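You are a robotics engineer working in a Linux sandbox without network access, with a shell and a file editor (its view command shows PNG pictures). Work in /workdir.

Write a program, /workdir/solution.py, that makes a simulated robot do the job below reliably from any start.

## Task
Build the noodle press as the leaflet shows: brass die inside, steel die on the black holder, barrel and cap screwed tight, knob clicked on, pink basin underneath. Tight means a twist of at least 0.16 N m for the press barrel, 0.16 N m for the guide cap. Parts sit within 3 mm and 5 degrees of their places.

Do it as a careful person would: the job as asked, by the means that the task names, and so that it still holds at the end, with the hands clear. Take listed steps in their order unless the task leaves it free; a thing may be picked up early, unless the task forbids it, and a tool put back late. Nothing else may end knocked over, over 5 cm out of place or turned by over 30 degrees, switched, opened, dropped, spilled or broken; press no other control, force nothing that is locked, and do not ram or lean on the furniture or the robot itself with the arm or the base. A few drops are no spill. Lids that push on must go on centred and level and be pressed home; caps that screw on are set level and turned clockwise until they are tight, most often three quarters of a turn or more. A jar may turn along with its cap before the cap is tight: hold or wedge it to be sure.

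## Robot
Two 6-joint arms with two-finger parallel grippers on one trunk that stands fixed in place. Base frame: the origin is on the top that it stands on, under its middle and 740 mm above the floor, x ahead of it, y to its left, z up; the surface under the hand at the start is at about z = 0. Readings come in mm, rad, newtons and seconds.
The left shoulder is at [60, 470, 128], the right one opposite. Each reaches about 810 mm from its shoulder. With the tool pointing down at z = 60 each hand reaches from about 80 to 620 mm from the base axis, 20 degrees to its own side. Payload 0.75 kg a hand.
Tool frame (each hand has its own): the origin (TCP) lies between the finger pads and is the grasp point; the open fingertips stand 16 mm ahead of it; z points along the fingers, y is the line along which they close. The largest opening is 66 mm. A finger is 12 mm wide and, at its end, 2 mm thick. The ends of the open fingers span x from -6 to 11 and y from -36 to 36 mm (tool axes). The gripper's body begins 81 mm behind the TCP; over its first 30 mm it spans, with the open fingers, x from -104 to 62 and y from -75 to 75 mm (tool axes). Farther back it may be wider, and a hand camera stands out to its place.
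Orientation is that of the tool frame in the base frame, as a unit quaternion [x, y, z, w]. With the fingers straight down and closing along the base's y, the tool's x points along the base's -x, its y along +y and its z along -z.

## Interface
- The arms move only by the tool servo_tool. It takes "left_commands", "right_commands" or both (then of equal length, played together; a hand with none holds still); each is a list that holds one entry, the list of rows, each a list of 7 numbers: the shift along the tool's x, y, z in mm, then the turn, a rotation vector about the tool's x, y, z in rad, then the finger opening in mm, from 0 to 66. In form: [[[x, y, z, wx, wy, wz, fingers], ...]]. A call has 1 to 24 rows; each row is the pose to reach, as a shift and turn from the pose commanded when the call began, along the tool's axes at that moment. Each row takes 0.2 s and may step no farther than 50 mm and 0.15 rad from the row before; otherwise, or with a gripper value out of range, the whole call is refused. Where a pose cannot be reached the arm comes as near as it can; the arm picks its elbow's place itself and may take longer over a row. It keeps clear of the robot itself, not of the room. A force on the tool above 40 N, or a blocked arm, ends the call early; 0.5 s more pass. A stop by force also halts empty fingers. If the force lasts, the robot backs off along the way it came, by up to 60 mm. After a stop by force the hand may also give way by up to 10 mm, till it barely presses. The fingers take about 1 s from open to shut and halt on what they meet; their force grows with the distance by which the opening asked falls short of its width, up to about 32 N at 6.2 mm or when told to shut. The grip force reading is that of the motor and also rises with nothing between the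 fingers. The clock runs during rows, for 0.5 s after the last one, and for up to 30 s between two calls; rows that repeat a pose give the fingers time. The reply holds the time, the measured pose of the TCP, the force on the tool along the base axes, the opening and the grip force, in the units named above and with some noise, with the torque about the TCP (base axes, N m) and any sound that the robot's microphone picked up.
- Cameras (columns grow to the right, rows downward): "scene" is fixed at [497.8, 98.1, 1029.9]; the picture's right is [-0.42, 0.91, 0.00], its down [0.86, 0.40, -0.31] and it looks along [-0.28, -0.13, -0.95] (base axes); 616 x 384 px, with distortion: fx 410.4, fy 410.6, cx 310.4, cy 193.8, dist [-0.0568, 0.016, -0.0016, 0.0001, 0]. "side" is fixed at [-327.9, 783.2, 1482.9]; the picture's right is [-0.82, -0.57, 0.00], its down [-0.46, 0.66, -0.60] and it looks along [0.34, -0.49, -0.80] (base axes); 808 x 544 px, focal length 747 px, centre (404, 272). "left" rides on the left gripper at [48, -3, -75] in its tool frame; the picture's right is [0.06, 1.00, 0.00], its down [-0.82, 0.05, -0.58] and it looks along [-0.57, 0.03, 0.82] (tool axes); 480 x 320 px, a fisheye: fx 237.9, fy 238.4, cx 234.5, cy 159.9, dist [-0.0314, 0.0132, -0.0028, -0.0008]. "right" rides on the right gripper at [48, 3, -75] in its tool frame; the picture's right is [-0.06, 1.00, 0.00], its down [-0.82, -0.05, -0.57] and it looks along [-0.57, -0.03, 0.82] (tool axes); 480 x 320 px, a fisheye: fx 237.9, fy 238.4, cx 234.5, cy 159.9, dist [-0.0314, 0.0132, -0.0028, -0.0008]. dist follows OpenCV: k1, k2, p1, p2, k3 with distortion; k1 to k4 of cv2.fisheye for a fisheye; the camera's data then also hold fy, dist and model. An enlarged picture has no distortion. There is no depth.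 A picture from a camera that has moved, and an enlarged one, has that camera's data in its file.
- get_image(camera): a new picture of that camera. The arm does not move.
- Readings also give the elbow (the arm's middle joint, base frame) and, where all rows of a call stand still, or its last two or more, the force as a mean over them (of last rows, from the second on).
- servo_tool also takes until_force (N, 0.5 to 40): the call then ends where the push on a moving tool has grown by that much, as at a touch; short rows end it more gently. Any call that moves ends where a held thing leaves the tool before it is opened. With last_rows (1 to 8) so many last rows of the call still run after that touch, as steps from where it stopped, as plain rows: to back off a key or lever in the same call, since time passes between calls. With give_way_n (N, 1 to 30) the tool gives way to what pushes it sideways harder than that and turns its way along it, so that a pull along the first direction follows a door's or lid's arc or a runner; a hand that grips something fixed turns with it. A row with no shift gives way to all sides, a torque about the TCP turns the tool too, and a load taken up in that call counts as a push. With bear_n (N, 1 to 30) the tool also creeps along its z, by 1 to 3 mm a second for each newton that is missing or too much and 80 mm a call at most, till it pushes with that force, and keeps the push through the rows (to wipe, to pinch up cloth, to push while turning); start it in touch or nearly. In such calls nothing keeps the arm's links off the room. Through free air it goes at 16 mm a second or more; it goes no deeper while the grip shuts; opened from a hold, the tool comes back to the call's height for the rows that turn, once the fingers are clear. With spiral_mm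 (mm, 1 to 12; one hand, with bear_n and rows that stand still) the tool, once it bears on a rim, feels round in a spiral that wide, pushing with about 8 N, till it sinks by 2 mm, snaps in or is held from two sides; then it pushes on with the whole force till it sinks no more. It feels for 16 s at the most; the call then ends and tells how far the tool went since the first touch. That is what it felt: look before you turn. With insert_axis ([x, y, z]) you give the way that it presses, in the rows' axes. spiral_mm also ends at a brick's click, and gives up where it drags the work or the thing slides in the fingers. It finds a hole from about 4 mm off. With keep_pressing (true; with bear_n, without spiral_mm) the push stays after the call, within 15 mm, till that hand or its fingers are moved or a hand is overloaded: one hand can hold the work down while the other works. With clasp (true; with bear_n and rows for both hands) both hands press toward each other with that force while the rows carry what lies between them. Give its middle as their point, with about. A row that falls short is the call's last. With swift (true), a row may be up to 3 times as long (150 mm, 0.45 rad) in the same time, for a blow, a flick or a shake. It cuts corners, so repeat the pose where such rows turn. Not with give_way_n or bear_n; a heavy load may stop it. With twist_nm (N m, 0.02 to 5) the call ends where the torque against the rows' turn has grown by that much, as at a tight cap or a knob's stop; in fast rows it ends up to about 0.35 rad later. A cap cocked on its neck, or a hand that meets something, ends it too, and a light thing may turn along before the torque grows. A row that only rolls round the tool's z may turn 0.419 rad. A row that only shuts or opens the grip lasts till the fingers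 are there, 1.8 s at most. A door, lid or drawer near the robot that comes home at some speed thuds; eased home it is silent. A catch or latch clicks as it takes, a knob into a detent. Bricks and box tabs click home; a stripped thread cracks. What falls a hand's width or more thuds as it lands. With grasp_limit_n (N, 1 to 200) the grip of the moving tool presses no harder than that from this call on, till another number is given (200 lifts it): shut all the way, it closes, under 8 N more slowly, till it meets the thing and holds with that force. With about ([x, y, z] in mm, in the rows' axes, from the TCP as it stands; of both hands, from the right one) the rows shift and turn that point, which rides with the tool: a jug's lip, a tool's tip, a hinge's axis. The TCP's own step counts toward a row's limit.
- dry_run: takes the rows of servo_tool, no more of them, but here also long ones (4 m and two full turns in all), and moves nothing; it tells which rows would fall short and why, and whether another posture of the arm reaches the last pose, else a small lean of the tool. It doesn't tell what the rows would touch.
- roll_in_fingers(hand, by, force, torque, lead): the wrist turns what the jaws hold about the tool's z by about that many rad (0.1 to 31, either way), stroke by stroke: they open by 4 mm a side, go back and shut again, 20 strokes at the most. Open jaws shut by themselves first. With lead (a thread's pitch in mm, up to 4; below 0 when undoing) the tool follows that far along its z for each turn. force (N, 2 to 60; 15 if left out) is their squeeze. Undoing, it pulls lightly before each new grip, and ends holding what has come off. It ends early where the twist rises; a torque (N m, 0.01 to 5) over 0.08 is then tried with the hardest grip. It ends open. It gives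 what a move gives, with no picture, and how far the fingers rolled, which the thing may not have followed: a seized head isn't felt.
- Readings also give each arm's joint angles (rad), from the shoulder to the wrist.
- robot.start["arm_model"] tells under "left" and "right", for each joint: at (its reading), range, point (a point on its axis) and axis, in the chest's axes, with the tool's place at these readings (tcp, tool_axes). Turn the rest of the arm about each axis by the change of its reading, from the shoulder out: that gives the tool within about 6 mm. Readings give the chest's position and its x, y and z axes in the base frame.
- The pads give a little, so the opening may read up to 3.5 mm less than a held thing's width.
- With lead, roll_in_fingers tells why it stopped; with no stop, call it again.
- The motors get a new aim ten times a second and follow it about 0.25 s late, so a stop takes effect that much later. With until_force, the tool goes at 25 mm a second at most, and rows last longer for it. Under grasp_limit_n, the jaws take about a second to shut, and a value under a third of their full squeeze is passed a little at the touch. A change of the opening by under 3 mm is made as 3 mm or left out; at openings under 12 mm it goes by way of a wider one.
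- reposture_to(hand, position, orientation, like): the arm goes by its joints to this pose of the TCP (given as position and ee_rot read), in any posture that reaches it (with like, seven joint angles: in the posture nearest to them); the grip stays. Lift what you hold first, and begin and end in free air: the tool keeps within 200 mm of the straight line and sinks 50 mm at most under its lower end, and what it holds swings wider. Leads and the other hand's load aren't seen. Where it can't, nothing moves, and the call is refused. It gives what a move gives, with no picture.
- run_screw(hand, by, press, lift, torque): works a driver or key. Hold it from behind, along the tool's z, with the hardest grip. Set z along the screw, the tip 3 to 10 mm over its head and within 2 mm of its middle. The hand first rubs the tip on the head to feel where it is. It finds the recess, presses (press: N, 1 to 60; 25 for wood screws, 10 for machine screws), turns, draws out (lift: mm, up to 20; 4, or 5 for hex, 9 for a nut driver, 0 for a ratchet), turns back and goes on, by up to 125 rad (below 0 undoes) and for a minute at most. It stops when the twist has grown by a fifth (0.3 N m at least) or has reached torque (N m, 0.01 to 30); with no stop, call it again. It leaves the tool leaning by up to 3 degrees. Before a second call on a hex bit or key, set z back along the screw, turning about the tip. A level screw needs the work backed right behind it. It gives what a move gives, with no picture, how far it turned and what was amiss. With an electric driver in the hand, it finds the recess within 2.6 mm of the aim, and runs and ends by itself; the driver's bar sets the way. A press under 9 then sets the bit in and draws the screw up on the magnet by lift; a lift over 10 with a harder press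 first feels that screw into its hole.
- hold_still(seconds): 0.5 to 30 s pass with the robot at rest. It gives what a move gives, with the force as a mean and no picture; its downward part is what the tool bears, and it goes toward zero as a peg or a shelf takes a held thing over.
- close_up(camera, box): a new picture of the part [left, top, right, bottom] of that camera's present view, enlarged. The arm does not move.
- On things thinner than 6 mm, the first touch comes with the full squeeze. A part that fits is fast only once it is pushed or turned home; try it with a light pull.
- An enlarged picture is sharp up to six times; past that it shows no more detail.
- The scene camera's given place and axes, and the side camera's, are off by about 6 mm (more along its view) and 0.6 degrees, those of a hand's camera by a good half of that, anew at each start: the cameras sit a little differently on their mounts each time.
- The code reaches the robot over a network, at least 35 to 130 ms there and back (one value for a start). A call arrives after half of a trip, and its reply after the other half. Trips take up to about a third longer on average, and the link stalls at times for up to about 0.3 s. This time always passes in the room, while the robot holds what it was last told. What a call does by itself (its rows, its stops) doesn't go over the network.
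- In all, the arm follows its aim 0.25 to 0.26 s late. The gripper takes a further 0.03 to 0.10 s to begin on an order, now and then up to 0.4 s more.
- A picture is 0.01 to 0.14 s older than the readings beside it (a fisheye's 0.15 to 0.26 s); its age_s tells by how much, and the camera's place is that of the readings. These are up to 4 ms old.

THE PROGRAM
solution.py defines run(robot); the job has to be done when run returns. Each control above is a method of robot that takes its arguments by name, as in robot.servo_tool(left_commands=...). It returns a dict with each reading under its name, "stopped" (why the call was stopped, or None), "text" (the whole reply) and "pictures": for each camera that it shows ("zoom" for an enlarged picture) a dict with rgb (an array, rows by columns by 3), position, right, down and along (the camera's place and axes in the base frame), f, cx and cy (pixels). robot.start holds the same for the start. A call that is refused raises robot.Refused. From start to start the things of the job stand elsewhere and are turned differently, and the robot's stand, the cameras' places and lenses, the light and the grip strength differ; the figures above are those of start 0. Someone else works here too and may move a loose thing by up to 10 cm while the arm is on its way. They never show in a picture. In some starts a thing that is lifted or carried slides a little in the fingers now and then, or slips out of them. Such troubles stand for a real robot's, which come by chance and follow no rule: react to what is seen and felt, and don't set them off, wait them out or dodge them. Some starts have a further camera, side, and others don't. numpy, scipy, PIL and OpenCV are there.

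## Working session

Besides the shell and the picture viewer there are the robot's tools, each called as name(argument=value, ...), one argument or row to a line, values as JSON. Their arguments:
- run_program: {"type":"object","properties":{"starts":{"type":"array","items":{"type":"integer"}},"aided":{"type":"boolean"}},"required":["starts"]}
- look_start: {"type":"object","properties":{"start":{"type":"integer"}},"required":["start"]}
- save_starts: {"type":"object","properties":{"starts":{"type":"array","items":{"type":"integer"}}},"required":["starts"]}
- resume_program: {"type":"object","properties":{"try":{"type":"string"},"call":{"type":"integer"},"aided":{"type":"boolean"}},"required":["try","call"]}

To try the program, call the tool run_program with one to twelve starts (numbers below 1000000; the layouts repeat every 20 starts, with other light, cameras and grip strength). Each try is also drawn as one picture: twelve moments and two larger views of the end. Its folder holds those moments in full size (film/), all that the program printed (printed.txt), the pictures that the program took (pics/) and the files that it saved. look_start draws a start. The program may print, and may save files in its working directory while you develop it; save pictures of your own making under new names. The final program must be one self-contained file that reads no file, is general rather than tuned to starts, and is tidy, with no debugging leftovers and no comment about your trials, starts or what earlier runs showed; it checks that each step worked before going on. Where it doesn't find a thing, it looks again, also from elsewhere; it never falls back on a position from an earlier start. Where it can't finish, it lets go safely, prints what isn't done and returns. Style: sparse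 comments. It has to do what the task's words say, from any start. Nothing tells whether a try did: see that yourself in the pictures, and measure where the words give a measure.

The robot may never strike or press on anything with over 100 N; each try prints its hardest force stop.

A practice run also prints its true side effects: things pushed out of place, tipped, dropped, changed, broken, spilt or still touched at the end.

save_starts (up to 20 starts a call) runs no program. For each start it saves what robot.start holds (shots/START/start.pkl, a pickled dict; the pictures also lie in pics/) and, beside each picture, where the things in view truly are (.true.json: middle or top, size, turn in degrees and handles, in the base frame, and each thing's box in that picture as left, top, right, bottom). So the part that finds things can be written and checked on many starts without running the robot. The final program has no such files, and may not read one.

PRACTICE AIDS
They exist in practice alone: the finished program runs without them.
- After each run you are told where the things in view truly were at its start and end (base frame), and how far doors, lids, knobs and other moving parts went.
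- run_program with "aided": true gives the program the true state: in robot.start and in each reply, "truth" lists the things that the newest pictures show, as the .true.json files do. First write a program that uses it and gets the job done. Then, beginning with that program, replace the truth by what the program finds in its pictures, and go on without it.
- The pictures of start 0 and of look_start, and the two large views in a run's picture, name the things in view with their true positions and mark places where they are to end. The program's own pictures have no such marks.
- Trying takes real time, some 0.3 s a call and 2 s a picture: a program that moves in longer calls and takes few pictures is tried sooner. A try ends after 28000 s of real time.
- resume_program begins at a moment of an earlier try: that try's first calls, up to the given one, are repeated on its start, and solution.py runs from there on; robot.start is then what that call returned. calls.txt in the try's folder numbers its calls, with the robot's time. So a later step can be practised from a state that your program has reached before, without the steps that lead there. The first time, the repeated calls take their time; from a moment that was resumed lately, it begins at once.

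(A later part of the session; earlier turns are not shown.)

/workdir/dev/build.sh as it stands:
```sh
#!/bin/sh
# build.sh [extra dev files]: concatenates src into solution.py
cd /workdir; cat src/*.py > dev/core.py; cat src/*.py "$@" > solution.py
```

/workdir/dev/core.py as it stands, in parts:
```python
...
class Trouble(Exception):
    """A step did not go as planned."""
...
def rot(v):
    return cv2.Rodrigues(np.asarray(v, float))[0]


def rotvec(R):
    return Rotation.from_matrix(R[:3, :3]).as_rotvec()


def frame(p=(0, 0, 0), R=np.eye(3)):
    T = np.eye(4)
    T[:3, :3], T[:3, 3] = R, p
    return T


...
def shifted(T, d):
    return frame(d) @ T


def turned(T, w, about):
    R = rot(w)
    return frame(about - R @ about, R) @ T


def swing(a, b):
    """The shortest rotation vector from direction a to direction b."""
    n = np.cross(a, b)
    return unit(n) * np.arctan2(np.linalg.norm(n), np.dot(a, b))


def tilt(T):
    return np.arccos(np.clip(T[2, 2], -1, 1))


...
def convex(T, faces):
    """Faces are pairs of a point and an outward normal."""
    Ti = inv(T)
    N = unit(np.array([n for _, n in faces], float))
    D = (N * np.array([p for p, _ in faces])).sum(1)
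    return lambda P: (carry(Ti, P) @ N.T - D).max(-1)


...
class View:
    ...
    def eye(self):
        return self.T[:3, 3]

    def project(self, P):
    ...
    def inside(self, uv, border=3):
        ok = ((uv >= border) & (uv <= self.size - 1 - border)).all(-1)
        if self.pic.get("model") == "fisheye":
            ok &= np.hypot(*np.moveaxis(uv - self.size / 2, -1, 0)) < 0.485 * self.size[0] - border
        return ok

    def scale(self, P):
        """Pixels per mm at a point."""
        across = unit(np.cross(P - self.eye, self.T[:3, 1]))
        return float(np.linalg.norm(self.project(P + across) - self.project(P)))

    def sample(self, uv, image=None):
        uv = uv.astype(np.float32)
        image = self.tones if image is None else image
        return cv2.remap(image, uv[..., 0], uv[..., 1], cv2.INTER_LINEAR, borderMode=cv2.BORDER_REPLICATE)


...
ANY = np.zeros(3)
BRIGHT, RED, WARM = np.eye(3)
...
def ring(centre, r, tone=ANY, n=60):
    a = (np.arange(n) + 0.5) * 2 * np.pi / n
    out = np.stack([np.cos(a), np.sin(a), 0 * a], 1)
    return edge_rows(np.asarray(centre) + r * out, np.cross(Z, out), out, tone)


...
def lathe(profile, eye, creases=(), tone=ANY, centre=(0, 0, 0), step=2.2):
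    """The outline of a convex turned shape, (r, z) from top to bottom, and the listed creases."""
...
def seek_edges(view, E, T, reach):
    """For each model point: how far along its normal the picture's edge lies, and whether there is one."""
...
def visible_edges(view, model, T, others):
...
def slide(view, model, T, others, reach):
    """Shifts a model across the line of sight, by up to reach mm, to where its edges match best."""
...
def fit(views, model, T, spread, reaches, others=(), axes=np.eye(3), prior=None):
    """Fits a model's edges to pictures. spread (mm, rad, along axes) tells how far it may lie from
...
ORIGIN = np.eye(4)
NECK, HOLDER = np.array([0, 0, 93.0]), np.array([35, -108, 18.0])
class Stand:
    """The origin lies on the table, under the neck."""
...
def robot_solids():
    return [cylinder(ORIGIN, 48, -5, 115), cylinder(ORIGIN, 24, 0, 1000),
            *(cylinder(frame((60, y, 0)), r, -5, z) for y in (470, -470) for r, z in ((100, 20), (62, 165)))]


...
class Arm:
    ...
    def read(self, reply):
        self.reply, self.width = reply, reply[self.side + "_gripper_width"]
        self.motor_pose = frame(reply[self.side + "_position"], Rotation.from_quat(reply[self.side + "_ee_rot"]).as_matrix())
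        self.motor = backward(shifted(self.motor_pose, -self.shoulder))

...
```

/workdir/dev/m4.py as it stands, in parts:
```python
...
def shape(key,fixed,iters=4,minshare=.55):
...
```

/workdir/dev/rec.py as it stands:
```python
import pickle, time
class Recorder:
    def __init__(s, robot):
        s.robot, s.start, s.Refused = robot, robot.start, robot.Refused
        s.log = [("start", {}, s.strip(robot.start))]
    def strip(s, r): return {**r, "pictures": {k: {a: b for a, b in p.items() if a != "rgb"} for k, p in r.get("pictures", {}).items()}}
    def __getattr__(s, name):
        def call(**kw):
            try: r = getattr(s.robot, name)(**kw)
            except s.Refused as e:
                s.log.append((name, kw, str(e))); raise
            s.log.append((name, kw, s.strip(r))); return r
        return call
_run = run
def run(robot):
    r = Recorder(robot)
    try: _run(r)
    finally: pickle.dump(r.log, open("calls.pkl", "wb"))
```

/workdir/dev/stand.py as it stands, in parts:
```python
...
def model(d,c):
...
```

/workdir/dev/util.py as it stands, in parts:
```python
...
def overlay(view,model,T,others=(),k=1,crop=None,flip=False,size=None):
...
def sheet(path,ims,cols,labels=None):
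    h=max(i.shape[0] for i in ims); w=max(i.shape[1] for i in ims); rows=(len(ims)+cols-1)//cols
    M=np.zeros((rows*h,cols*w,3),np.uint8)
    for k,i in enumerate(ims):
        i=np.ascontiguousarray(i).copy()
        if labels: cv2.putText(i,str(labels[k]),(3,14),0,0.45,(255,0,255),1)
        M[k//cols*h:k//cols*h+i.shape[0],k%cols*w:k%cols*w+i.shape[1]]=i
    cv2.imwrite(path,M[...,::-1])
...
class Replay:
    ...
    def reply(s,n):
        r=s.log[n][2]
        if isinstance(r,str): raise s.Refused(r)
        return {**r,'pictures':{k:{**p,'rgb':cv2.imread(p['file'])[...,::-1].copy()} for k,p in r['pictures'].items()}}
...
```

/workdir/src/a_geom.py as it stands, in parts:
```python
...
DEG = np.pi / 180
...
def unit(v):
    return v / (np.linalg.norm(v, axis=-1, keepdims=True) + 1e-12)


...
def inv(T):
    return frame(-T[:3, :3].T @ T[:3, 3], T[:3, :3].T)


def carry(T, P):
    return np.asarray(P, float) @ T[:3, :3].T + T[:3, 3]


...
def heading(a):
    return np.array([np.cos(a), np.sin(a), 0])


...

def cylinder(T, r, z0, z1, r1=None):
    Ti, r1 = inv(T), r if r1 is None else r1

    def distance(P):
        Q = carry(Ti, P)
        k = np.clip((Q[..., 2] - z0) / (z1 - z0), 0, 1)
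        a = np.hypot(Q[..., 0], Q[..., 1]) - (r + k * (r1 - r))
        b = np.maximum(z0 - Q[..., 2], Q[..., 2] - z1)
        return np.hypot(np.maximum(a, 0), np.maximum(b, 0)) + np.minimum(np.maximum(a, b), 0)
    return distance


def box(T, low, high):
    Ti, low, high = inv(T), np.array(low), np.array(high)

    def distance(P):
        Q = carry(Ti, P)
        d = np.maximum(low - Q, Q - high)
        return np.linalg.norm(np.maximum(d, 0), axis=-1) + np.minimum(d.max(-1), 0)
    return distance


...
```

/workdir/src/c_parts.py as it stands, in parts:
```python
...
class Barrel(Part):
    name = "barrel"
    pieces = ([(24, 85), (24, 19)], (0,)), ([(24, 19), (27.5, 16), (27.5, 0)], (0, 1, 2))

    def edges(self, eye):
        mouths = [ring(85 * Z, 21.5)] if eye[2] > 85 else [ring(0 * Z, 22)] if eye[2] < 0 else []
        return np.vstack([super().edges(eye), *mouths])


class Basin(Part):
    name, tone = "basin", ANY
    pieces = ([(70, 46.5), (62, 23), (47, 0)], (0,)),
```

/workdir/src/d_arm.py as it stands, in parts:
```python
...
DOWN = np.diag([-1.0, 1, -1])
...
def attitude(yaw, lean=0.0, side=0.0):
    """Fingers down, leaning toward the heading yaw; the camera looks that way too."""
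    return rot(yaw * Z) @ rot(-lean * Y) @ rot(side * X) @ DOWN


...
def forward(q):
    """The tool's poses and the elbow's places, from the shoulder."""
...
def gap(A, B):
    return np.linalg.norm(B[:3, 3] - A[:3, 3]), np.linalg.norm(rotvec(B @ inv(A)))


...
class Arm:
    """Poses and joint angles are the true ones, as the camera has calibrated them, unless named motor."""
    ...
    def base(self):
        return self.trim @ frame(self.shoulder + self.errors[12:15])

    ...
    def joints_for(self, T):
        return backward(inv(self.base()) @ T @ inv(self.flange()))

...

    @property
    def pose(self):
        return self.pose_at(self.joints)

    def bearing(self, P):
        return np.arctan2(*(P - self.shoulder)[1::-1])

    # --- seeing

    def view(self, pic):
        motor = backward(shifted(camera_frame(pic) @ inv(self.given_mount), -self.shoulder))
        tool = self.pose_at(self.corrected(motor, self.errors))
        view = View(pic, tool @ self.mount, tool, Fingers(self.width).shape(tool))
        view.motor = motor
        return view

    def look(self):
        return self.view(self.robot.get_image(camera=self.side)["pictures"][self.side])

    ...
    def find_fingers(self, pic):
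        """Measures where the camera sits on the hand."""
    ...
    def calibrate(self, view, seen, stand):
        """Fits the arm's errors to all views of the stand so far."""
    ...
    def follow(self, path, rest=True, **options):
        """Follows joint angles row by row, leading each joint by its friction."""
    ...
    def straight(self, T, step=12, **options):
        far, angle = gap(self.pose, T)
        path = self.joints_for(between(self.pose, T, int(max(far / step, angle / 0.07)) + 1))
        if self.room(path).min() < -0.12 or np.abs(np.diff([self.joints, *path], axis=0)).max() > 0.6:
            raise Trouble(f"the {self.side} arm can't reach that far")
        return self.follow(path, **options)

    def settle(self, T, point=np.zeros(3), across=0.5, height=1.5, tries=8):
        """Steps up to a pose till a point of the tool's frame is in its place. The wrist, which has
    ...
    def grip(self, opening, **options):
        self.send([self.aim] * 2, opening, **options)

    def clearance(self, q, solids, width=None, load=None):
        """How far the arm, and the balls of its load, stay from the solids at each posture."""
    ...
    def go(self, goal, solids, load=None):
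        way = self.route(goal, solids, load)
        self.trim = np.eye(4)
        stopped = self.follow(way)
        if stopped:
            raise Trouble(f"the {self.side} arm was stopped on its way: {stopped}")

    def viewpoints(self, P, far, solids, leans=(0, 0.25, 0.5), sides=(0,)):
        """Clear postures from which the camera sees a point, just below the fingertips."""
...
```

View /workdir/v/a.png

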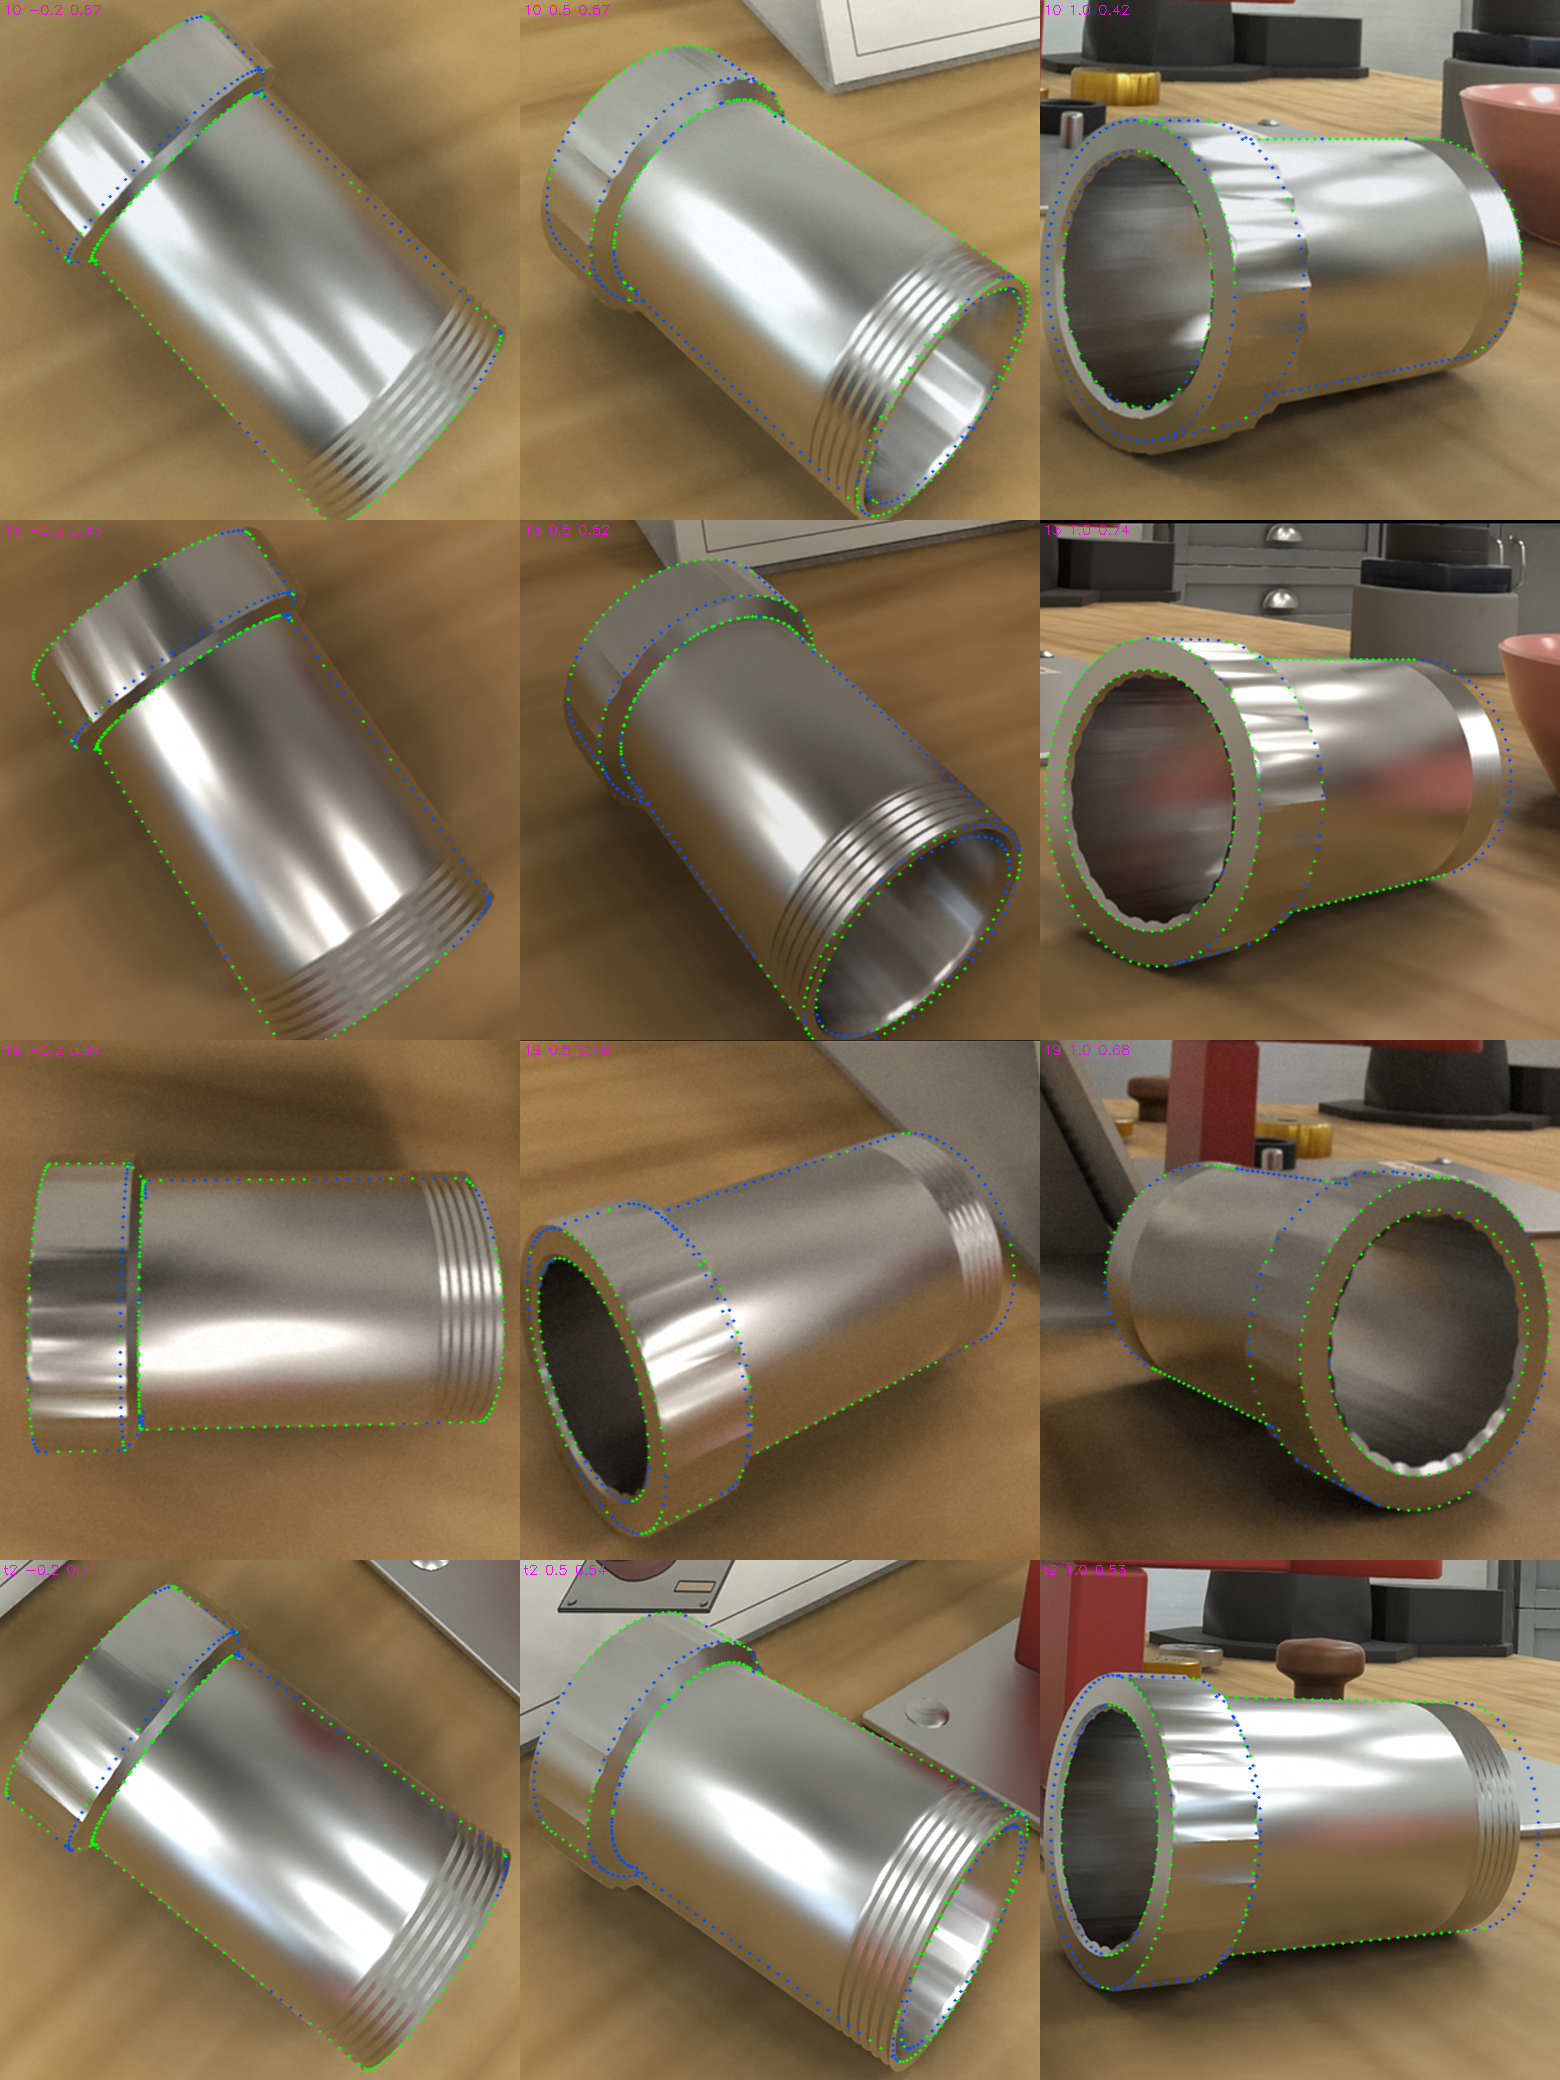

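```bash
cd /workdir && python3 - <<'E'
s=open('src/c_parts.py').read()
s=s.replace("([(24, 85), (24, 19)], (0,)), ([(24, 19), (27.5, 16), (27.5, 0)], (0, 1, 2))","([(24.5, 85), (25, 75), (25, 19.5)], (0, 1)), ([(25, 19.5), (28.2, 17), (28.2, 0)], (0, 1, 2))")
s=s.replace("([(70, 46.5), (62, 23), (47, 0)], (0,)),","([(70, 46.5), (63.5, 25.4), (48.5, 0.5)], (0,)),").replace("ring(0 * Z, 22)","ring(0 * Z, 22.4)")
open('src/c_parts.py','w').write(s)
E
dev/build.sh; python3 - <<'E'
import sys; sys.path.insert(0,'/workdir/dev')
from m4 import *
m,data=shape('barrel',(1,11),6,.45)
ims=[overlay(v,m,G,crop=53,size=400,flip=True) for v,G in data]
sheet('v/a.png',ims[:9],3)
E
```

```text
barrel 12 [[[24.8, 85.0], [24.96, 74.99], [24.96, 19.14]], [[24.86, 19.11], [28.4, 17.15], [28.26, 0.0]]] 0.0 1.0
```

View /workdir/v/a.png

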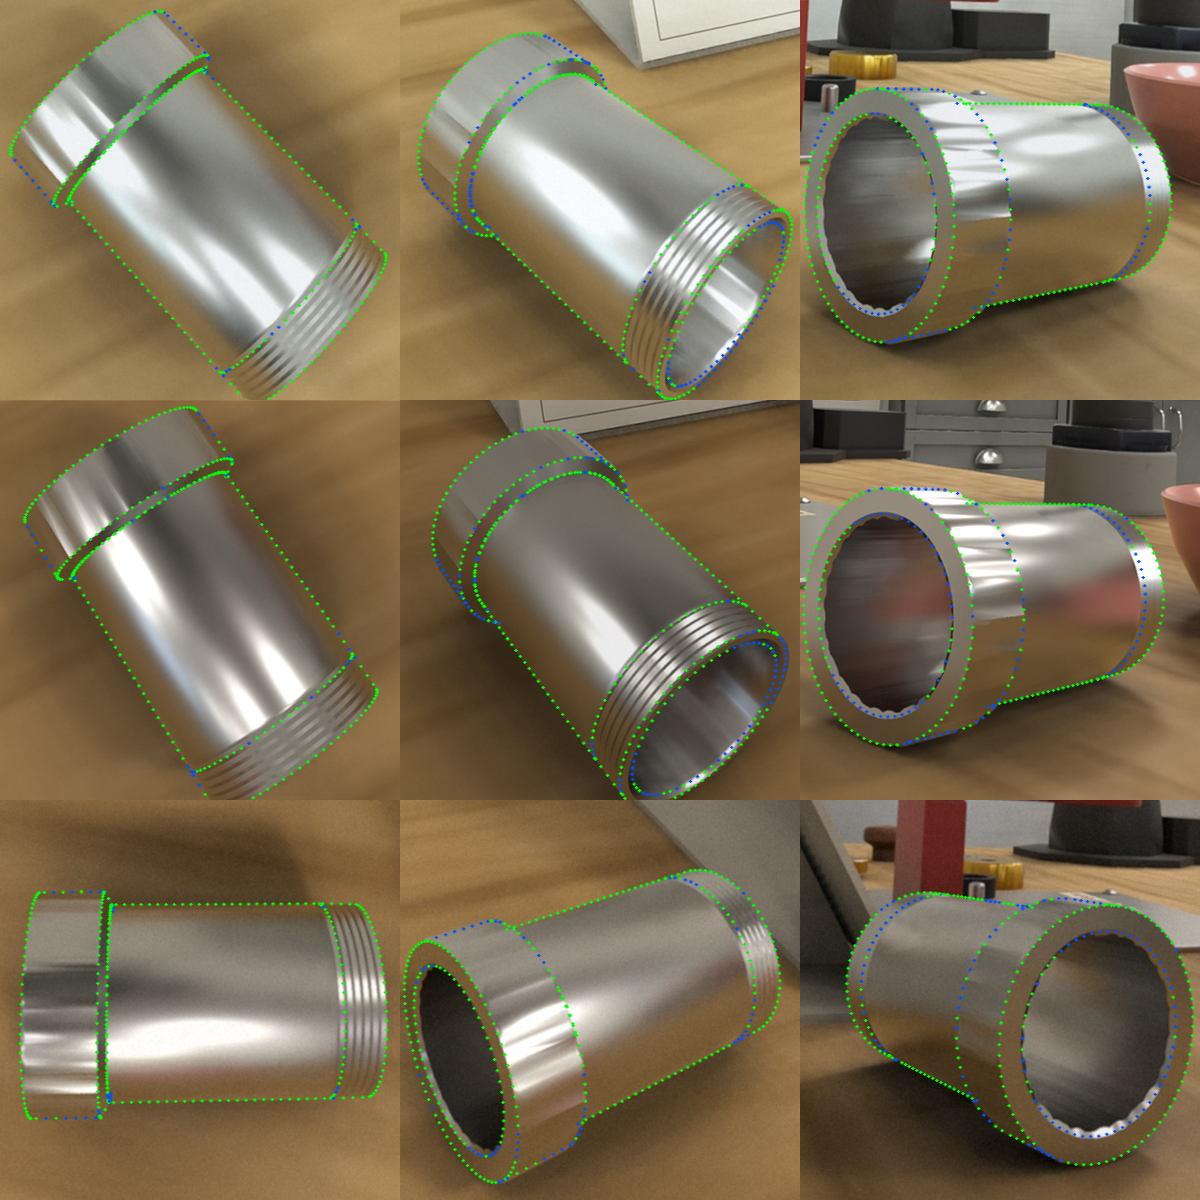

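```bash
cd /workdir
cat > src/c_parts.py <<'E'


class Part:
    """A turned part: z runs along its axis from the middle of its foot. Its pieces are convex profiles."""
    holes, hole, tone = (), 0, ANY

    def __init__(self):
        self.radius, self.height = np.vstack([profile for profile, _ in self.pieces]).max(0)
        self.middle = self.height / 2 * Z
        self.pose, self.mounted = None, False

    def outline(self, eye):
        return np.vstack([lathe(profile, eye, creases, self.tone) for profile, creases in self.pieces])

    def marks(self, eye):
        return [ring(p + self.height * Z, self.hole, -BRIGHT, int(6 + 3 * self.hole)) for p in self.holes if eye[2] > self.height]

    def edges(self, eye):
        return np.vstack([self.outline(eye), *self.marks(eye)])

    def solids(self, T):
        return [turned_solid(T, profile) for profile, _ in self.pieces]

    def balls(self):
        """Small balls (x, y, z, radius) along the part's rims."""
        return np.array([[*(r - 2) * heading(a)[:2], np.clip(z, 2, self.height - 2), 2] for profile, _ in self.pieces
                         for r, z in (profile[0], max(profile), profile[-1]) for a in np.arange(8) * np.pi / 4])


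def circle_of(n, r, start=0.0):
    return [r * heading(start + 2 * np.pi * i / n) for i in range(n)]


class Die(Part):
    pieces = ([(20.2, 15.5), (21, 14.7), (21, 5)], ()), ([(13.9, 5), (13.9, 1.5), (12.3, 0)], ())
    across, hold = 42, 9


class BrassDie(Die):
    name, tone = "brass die", WARM
    holes, hole = [0 * X, *circle_of(6, 5.5), *circle_of(12, 11, 15 * DEG)], 1.07
    seat, entry = NECK - 5 * Z, 5


class SteelDie(Die):
    name = "steel die"
    holes, hole = [0 * X, *circle_of(6, 9.1)], 2.6
    seat, entry = HOLDER - 5 * Z, 5


class Cap(Part):
    name, tone = "cap", WARM
    pieces = ([(27.4, 21), (28.5, 19.5), (28.5, 0)], ()),
    holes, hole = [0 * X], 6.8
    across, hold = 57, 7
    seat, entry = 152 * Z, 60


class Knob(Part):
    name = "knob"
    pieces = ([(15.5, 36), (20.2, 34.5), (22.1, 32.6), (23, 30.3), (23, 21.8), (21.6, 19.3), (13, 14)], ()), ([(13, 14), (13, 0)], ())
    across, hold = 46, 21
    seat, entry = 212 * Z, 17


class Plunger(Part):
    name = "plunger"
    pieces = (([(3.2, 125), (5, 123.2), (5, 108.6)], ()), ([(5.9, 108.6), (5.9, 14.4)], ()),
              ([(20, 14.4), (20.8, 13.5), (20.8, 0)], ()))
    across, hold = 12, 88
    seat, entry = 103.5 * Z, 67


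class Barrel(Part):
    name = "barrel"
    pieces = ([(24.8, 85), (25, 19.1)], (0,)), ([(25, 19.1), (28.3, 17.1), (28.3, 0)], (0, 1, 2))
    across, hold = 50, 50
    seat, entry = 85 * Z, 19

    def marks(self, eye):
        return [ring(85 * Z, 22)] if eye[2] > 85 else [ring(0 * Z, 22)] if eye[2] < 0 else []


class Basin(Part):
    name = "basin"
    pieces = ([(70, 46.5), (63.5, 25.4), (48.5, 0.5)], (0,)),
    seat = 4 * Z
E
python3 - <<'E'
s=open('/workdir/src/a_geom.py').read()
s=s.replace('''def box(T, low, high):''','''def turned_solid(T, profile):
    """A convex profile, (r, z) from top to bottom, turned about z."""
    Ti, profile = inv(T), np.array(profile, float)
    normals = unit(np.diff(profile, axis=0)[:, ::-1] * [-1, 1])
    offsets = (normals * profile[:-1]).sum(1)

    def distance(P):
        Q = carry(Ti, P)
        a = (np.stack([np.hypot(Q[..., 0], Q[..., 1]), Q[..., 2]], -1) @ normals.T - offsets).max(-1)
        return np.maximum(a, np.maximum(profile[-1, 1] - Q[..., 2], Q[..., 2] - profile[0, 1]))
    return distance


def box(T, low, high):''')
s=s.replace('''def cylinder(T, r, z0, z1, r1=None):
    Ti, r1 = inv(T), r if r1 is None else r1

    def distance(P):
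        Q = carry(Ti, P)
        k = np.clip((Q[..., 2] - z0) / (z1 - z0), 0, 1)
        a = np.hypot(Q[..., 0], Q[..., 1]) - (r + k * (r1 - r))
''','''def cylinder(T, r, z0, z1):
    Ti = inv(T)

    def distance(P):
        Q = carry(Ti, P)
        a = np.hypot(Q[..., 0], Q[..., 1]) - r
''')
open('/workdir/src/a_geom.py','w').write(s)
E
dev/build.sh; cat > dev/l1.py <<'E'
from util import *
ims=[]
for n in (20,21,23,27,28,38):
    d=glob.glob(f'runs/00[78]_start{n}')[0]; T,log=pickle.load(open(d+'/log.pkl','rb'))
    if n==20: print([(k,p['rgb'].shape,p.get('model')) for k,r,p in log], type(T))
    ims.append(log[0][2]['rgb']); print(n,np.round(log[0][2]['position']),np.round(log[0][2]['along'],2))
sheet('v/a.png',ims,2)
E
python3 dev/l1.py
```

```text
[('scene', (384, 616, 3), 'radial'), ('scenez', (385, 616, 3), None), ('scenez', (385, 616, 3), None), ('scenez', (385, 616, 3), None), ('left', (320, 480, 3), 'fisheye'), ('left', (320, 480, 3), 'fisheye'), ('left', (320, 480, 3), 'fisheye'), ('left', (320, 480, 3), 'fisheye'), ('right', (320, 480, 3), 'fisheye'), ('right', (320, 480, 3), 'fisheye'), ('right', (320, 480, 3), 'fisheye'), ('right', (320, 480, 3), 'fisheye')] <class 'dict'>
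20 [ 166. -248. 1045.] [ 0.09  0.23 -0.97]
21 [-397. -182. 1388.] [ 0.37  0.08 -0.93]
23 [ -94.  183. 1439.] [ 0.26 -0.13 -0.96]
27 [ -70.  152. 1023.] [ 0.21 -0.13 -0.97]
28 [ 222.   39. 1072.] [ 0.11 -0.06 -0.99]
38 [-137.   65. 1065.] [ 0.15 -0.05 -0.99]
```

View /workdir/v/a.png

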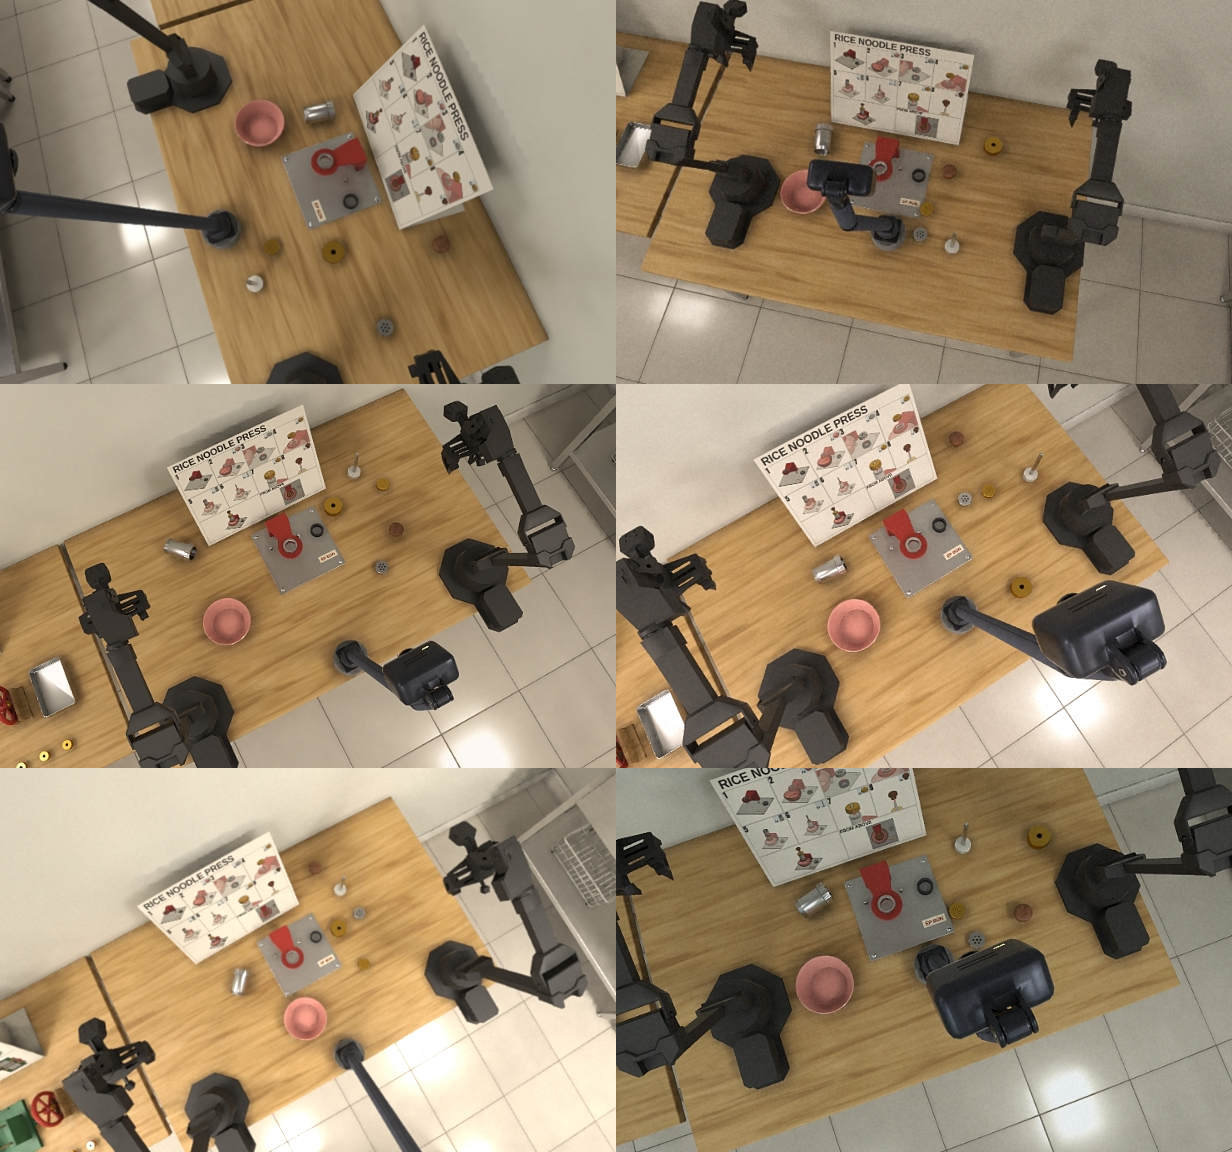

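```bash
cd /workdir && cat > src/e_job.py <<'E'


# ---------------------------------------------------------------- the job

PAD = np.array([4, 0, 14.0])


def grasp(part, lean):
    """The tool's pose in a part's frame."""
    R = attitude(0, lean)
    return frame((part.hold + 4 * abs(np.sin(lean))) * Z - R @ PAD, R)


def backed(T, d):
    return T @ frame(-d * Z)


def yaws(T, step=10):
    """A turned part's pose at each turn about its axis, from the one with its y level."""
    start = np.arctan2(T[2, 1], T[2, 0]) if abs(T[2, 2]) < 0.9 else -np.arctan2(T[1, 0], T[0, 0])
    return np.array([T @ frame(R=rot((start + a) * Z)) for a in np.arange(0, 360, step) * DEG])


class Job:
    def __init__(self, robot):
        self.robot = robot
        self.arms = self.left, self.right = Arm(robot, "left"), Arm(robot, "right")
        self.parts = Basin(), SteelDie(), BrassDie(), Barrel(), Plunger(), Cap(), Knob()
        self.basin, self.steel, self.brass, self.barrel, self.plunger, self.cap, self.knob = self.parts
        self.stand, self.room = None, [lambda P: P[..., 2], *robot_solids()]

    def things(self, *without):
        return [solid for part in self.parts if part.pose is not None and part not in without for solid in part.solids(part.pose)]

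    def solids(self, arm, *without):
        other = self.left if arm is self.right else self.right
        return [*self.room, *Stand().solids(self.stand), *self.things(*without), other.solid()]

    def sight(self, arm, *without):
        """Takes a picture and corrects the arm's pose by the stand in it."""
        view = arm.look()
        others = self.things(*without) + (arm.held.solids(view.tool @ arm.holding) if arm.held else [])
        seen, share = fit([view], Stand(), self.stand, [5, 5, 5, 0.015, 0.015, 0.015], [6, 4, 2.5, 1.5], others)
        self.note("sight", share, carry(seen, NECK) - carry(self.stand, NECK))
        if share > 0.55:
            arm.calibrate(view, seen, self.stand)
            arm.trim = self.stand @ inv(seen) @ view.T @ inv(arm.view(view.pic).T)
        return arm.view(view.pic)

    def measure(self, arm, part, view, T, spread, reach, axes=np.eye(3)):
        zoom = arm.zoom(view, carry(T, part.middle), max(1.2 * part.radius, 0.6 * part.height) + reach)
        others = self.things(part)
        U, share = part.locate(zoom, T, spread, reach, others, axes)
        self.note("measure " + part.name, share, carry(U, part.middle) - carry(T, part.middle), rotvec(frame(R=rot(swing(T[:3, 2], U[:3, 2])))) / DEG, show=(zoom, part, U, others))
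        return U, share

    def postures(self, arm, tools, ways, solids, width):
        """Rates tool poses by how well the arm takes each of the ways (functions of a pose) from them."""
        q = np.stack([arm.joints_for(way(tools)) for way in ways], 1)
        room = arm.room(q).min(1) - 9 * (np.abs(np.diff(q, axis=1)).max((1, 2)) > 1.2)
        clear = np.full(len(tools), -99.0)
        ok = room > 0
        if ok.any():
            clear[ok] = arm.clearance(q[ok], solids, width).min(1)
        cost = 4 * np.maximum(0, 0.3 - room) + 0.1 * np.maximum(0, 20 - clear) + 0.15 * np.abs(q[:, 0, 3]) + 0.1 * np.abs(q[:, 0, 5])
        return np.where(ok & (clear > 3), cost, np.inf)

    def pick_postures(self, arm, part, G):
        tools = yaws(part.pose) @ G
        ways = [lambda T: T, lambda T: backed(T, 30), lambda T: backed(T, 70), lambda T: shifted(T, 50 * Z)]
        return tools, self.postures(arm, tools, ways, self.solids(arm, part)[1:], part.opening)

    def mount_postures(self, arm, part, G):
        tools = yaws(self.stand @ frame(part.seat)) @ G
        ways = [lambda T: T, lambda T: shifted(T, (part.entry + 15) * Z), lambda T: backed(T, 25)]
        return tools, self.postures(arm, tools, ways, self.solids(arm, part), part.across + 12)

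    def pick(self, arm, part, lean):
        G = grasp(part, lean)
        tools, cost = self.pick_postures(arm, part, G)
        if not np.isfinite(cost.min()):
            raise Trouble(f"no way to take the {part.name}")
        tool = tools[cost.argmin()]
        arm.opening = part.opening
        arm.go(arm.joints_for(backed(tool, 70)), self.solids(arm))
        for back, reach in ((25, 14), (0, 3)):
            T, share = self.measure(arm, part, arm.look(), part.pose, [reach, reach, 4, 0.02, 0.02, 0.02], reach)
            part.pose = T
            tool = min(yaws(part.rested(T), 2) @ G, key=lambda U: gap(U, tool)[1])
            arm.straight(backed(tool, back))
        arm.settle(tool, PAD, 1.0, 1.2, 4)
        before = inv(arm.pose) @ part.pose
        arm.grip(0)
        self.note("gripped", arm.width, arm.reply[arm.side + "_finger_force"], carry(inv(arm.pose), carry(part.pose, part.hold * Z)))
        before[1, 3] -= carry(before, part.hold * Z)[1]
        arm.held, arm.holding, part.pose = part, before, None
        arm.straight(shifted(arm.pose, 50 * Z))
        self.check_hold(arm, arm.look())

    def check_hold(self, arm, view):
        T, share = self.measure(arm, arm.held, view, view.tool @ arm.holding, [3, 1, 3, 0.03, 0.1, 0.03], 4, view.tool[:3, :3])
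        arm.holding = inv(view.tool) @ T

    def load(self, arm):
        balls = arm.held.balls()
        return np.c_[carry(arm.holding, balls[:, :3]), balls[:, 3]]

    def upright(self, arm, foot, near):
        """The tool's pose, turned as near is, that holds the part upright with its foot at a place."""
        T = near @ arm.holding
        T = turned(T, swing(T[:3, 2], Z), T[:3, 3])
        return frame(foot, T[:3, :3]) @ inv(arm.holding)

    def align(self, arm, part):
        tools, cost = self.mount_postures(arm, part, inv(arm.holding))
        if not np.isfinite(cost.min()):
            raise Trouble(f"no way to set the {part.name} on")
        seat = carry(self.stand, part.seat)
        arm.go(arm.joints_for(shifted(tools[cost.argmin()], (part.entry + 15) * Z)), self.solids(arm), self.load(arm))
        for height in (5, 5):
            self.check_hold(arm, self.sight(arm))
            tool = self.upright(arm, seat + (part.entry + height) * Z, arm.pose)
            self.note("off", carry(arm.pose @ arm.holding, 0 * Z) - seat, tilt(arm.pose @ arm.holding) / DEG)
            arm.settle(tool, arm.holding[:3, 3])
        return self.upright(arm, seat, tool)

    def release(self, arm):
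        part = arm.held
        arm.follow([arm.joints], rest=True)
        part.pose, arm.held = arm.pose @ arm.holding, None
        arm.grip(min(66, part.across + 14))
        arm.straight(backed(arm.pose, 30))
E
python3 - <<'E'
s=open('/workdir/src/c_parts.py').read()
s=s.replace('''        self.pose, self.mounted = None, False
''','''        self.opening = min(66, self.across + 24)
        self.pose, self.mounted = None, False
''')
s=s.replace('''    def balls(self):''','''    def locate(self, view, T, spread, reach, others, axes=np.eye(3)):
        start = slide(view, self, T, others, reach)[0]
        start = fit([view], self, start, spread, [2.5, 1.5], others, axes, T)[0]
        if len(self.holes) > 1:
            turns = [start @ frame(R=rot(a * Z)) for a in np.arange(0, 60, 2) * DEG]
            E = np.vstack(self.marks(500 * Z))
            start = max(turns, key=lambda U: np.diff([view.sample(view.project(carry(U, E[None, :, :3] + d * E[:, 6:9])))[..., 0].mean() for d in (-0.5, 0.5)]))
            T = T @ frame(R=rot(rotvec(inv(T) @ start) * Z))
        return fit([view], self, start, spread, [1.5, 1, 0.7, 0.5], others, axes, T)

    def rested(self, T):
        """The pose without the tilt that the camera's errors give it."""
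        return turned(T, swing(T[:3, 2], Z), carry(T, self.hold * Z)) if tilt(T) < 0.2 else T

    def balls(self):''')
s=s.replace("    seat = 4 * Z","    across, hold = 3, 30\n    seat = 4 * Z")
open('/workdir/src/c_parts.py','w').write(s)
s=open('/workdir/src/d_arm.py').read()
s=s.replace('''    # --- seeing
''','''    def solid(self):
        T, elbow = forward(self.joints)
        wrist = carry(T, -199.7 * Z)
        centres = carry(self.base(), np.vstack([np.linspace(0 * Z, elbow, 6), np.linspace(elbow, wrist, 7), np.linspace(wrist, T[:3, 3], 4)]))
        radii = np.r_[np.full(13, 60), 70, 125, 100, 50]
        return lambda P: (np.linalg.norm(P[..., None, :] - centres, axis=-1) - radii).min(-1)

    # --- seeing
''')
s=s.replace('''        view.motor = motor
''','''        self.motor = view.motor = motor
''')
open('/workdir/src/d_arm.py','w').write(s)
E
cat > dev/stub.py <<'E'

import pickle, time
np.set_printoptions(suppress=True, linewidth=200, precision=2)
NAMES = dict(zip(("basin", "steel die", "brass die", "barrel", "plunger", "cap", "knob"), ("noodle basin", "coarse die", "fine die", "press barrel", "press plunger", "guide cap", "wooden knob")))
SHOTS = []
def dev_overlay(view, model, T, others=()):
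    E = visible_edges(view, model, T, others); im = view.rgb.copy()
    if len(E):
        sc = view.scale(carry(T, model.middle)); P, uv, n, off, f = seek_edges(view, E, T, max(2, .8 * sc))
        for u, g, ok in zip(uv, off, f): cv2.circle(im, tuple(int(round(x * 8)) for x in u), 8, (0, 255, 0) if ok and abs(g) < max(.9, .3 * sc) else (0, 80, 255), -1, cv2.LINE_AA, 3)
    return im[::-1, ::-1] if view.tool is not None else im
LOG = open("log.txt", "w")
def note(self, *a, show=None):
    n = len(getattr(self.robot, "log", ()))
    txt = " ".join(f"{x:.2f}" if isinstance(x, float) else str(x) for x in a)
    if show is not None:
        cv2.imwrite(f"o{n:04d}.jpg", dev_overlay(*show)[..., ::-1])
    print(n, txt, file=LOG, flush=True)
Job.note = note
def ortho(view, centre, half, z, step):
    a = np.arange(-half, half + 0.01, step)
    P = np.stack([*np.meshgrid(centre[0] + a, centre[1] + a, indexing="ij"), np.full((len(a), len(a)), z)], -1)
    uv = view.project(P)
    return P, view.sample(uv), view.inside(uv)
def guess(view, c, half):
    P, t, ok = ortho(view, c, half, 84, 2)
    red = ((t[..., 1] > 0.5) & (t[..., 2] < 0.2) & ok).astype(np.float32)
    x, y = np.mgrid[-46:47:2, -46:47:2]; r = np.hypot(x, y)
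    k = ((r > 24) & (r < 36)) * 1.0 - (r < 20) - ((r > 39) & (r < 45) & (x < 20))
    sc = cv2.filter2D(red, -1, k.astype(np.float32))
    return frame(P.reshape(-1, 3)[sc.argmax()] * [1, 1, 0])
def prepare(job, sides=("right", "left")):
    robot = job.robot; L, R = job.arms
    T = {t["name"]: t for t in robot.start["truth"]}
    lf = np.array(T["leaflet"]["centre"])
    leaf = convex(frame(lf * [1, 1, 0]), [((-105, 0, 0), (-1, 0, .45)), ((0, 0, 275), Z), ((0, 225, 0), Y), ((0, -225, 0), -Y)])
    solids = robot_solids() + [box(ORIGIN, (-900, -900, -100), (900, 900, 125)), leaf]
    for A, sg in ((L, 1), (R, -1)):
        A.find_fingers(robot.start["pictures"][A.side])
        A.park = A.joints_for(frame((300, 450 * sg, 300), DOWN)); A.go(A.park, solids)
    S = None
    c = np.array([lf[0] - 250, 20, 0])
    for A in [a for a in (R, L) if a.side in sides]:
        done = []
        for k, far in enumerate((330, 280, 240, 220, 220, 220)):
            Q = A.viewpoints(c + [0, -15, 40], far, solids, sides=(-.25, 0, .25) if k else (0,))
            Q = Q[np.abs(Q[:, 5]) < 1.6]
            if not len(Q): continue
            q = Q[np.argmax(np.linalg.norm((Q[:, None] - done) * [3, 2, 2, 1.5, 1.5, .7], axis=2).min(1))] if done else Q[np.abs(Q[:, 5]).argmin()]
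            done.append(q); A.go(q, solids)
            v = A.look()
            G = guess(v, c, 120) if k == 0 else S
            seen, share = fit([v], Stand(), G, [20, 20, 15, .06, .06, .06], [16, 12, 8, 5, 3, 2] if k < 3 else [12, 8, 5, 3, 2])
            if S is None: S = frame(seen[:3, 3] * [1, 1, 0]); c = S[:3, 3]
            if share > .5: A.calibrate(v, seen, S)
        A.go(A.park, solids)
    job.stand = S; job.room.append(leaf)
    job.shift = shift = np.mean([a.errors[12:15] for a in job.arms if a.side in sides], 0) * [1, 1, 0]
    job.room[1:-1] = [lambda P, s=s: s(P - shift) for s in job.room[1:-1]]
    for part in job.parts:
        t = T[NAMES[part.name]]; p = np.array(t["centre"]) + shift
        part.pose = frame(p, rot(t["yaw"] * DEG * Z) @ rot(93 * DEG * Y)) @ frame(-part.middle) if part is job.barrel else frame(p * [1, 1, 0])
def truth(job, *names):
    r = job.robot.get_image(camera="scene")
    for t in r.get("truth", []):
        if any(n in t["name"] for n in names): job.note("TRUTH", {k: v for k, v in t.items() if k not in ("name", "size")})
E
cat > dev/x1.py <<'E'
def run(robot):
    job = Job(robot); prepare(job, ("right",)); R = job.right
    for part in (job.steel, job.brass):
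        job.pick(R, part, 0.15)
        tool = job.align(R, part)
        R.straight(shifted(tool, -2 * Z), 3)
        job.note("seated", carry(R.pose @ R.holding, 0 * Z) - carry(job.stand, part.seat), R.reply["right_wrist_force"])
        job.check_hold(R, job.sight(R))
        job.note("seated", carry(R.pose @ R.holding, 0 * Z) - carry(job.stand, part.seat))
        job.release(R)
        T, share = job.measure(R, part, job.sight(R), job.stand @ frame(part.seat), [2, 2, 2, .03, .03, .03], 3)
        truth(job, "die")
E
dev/build.sh dev/stub.py dev/x1.py dev/rec.py
```

```text
(no output)
```

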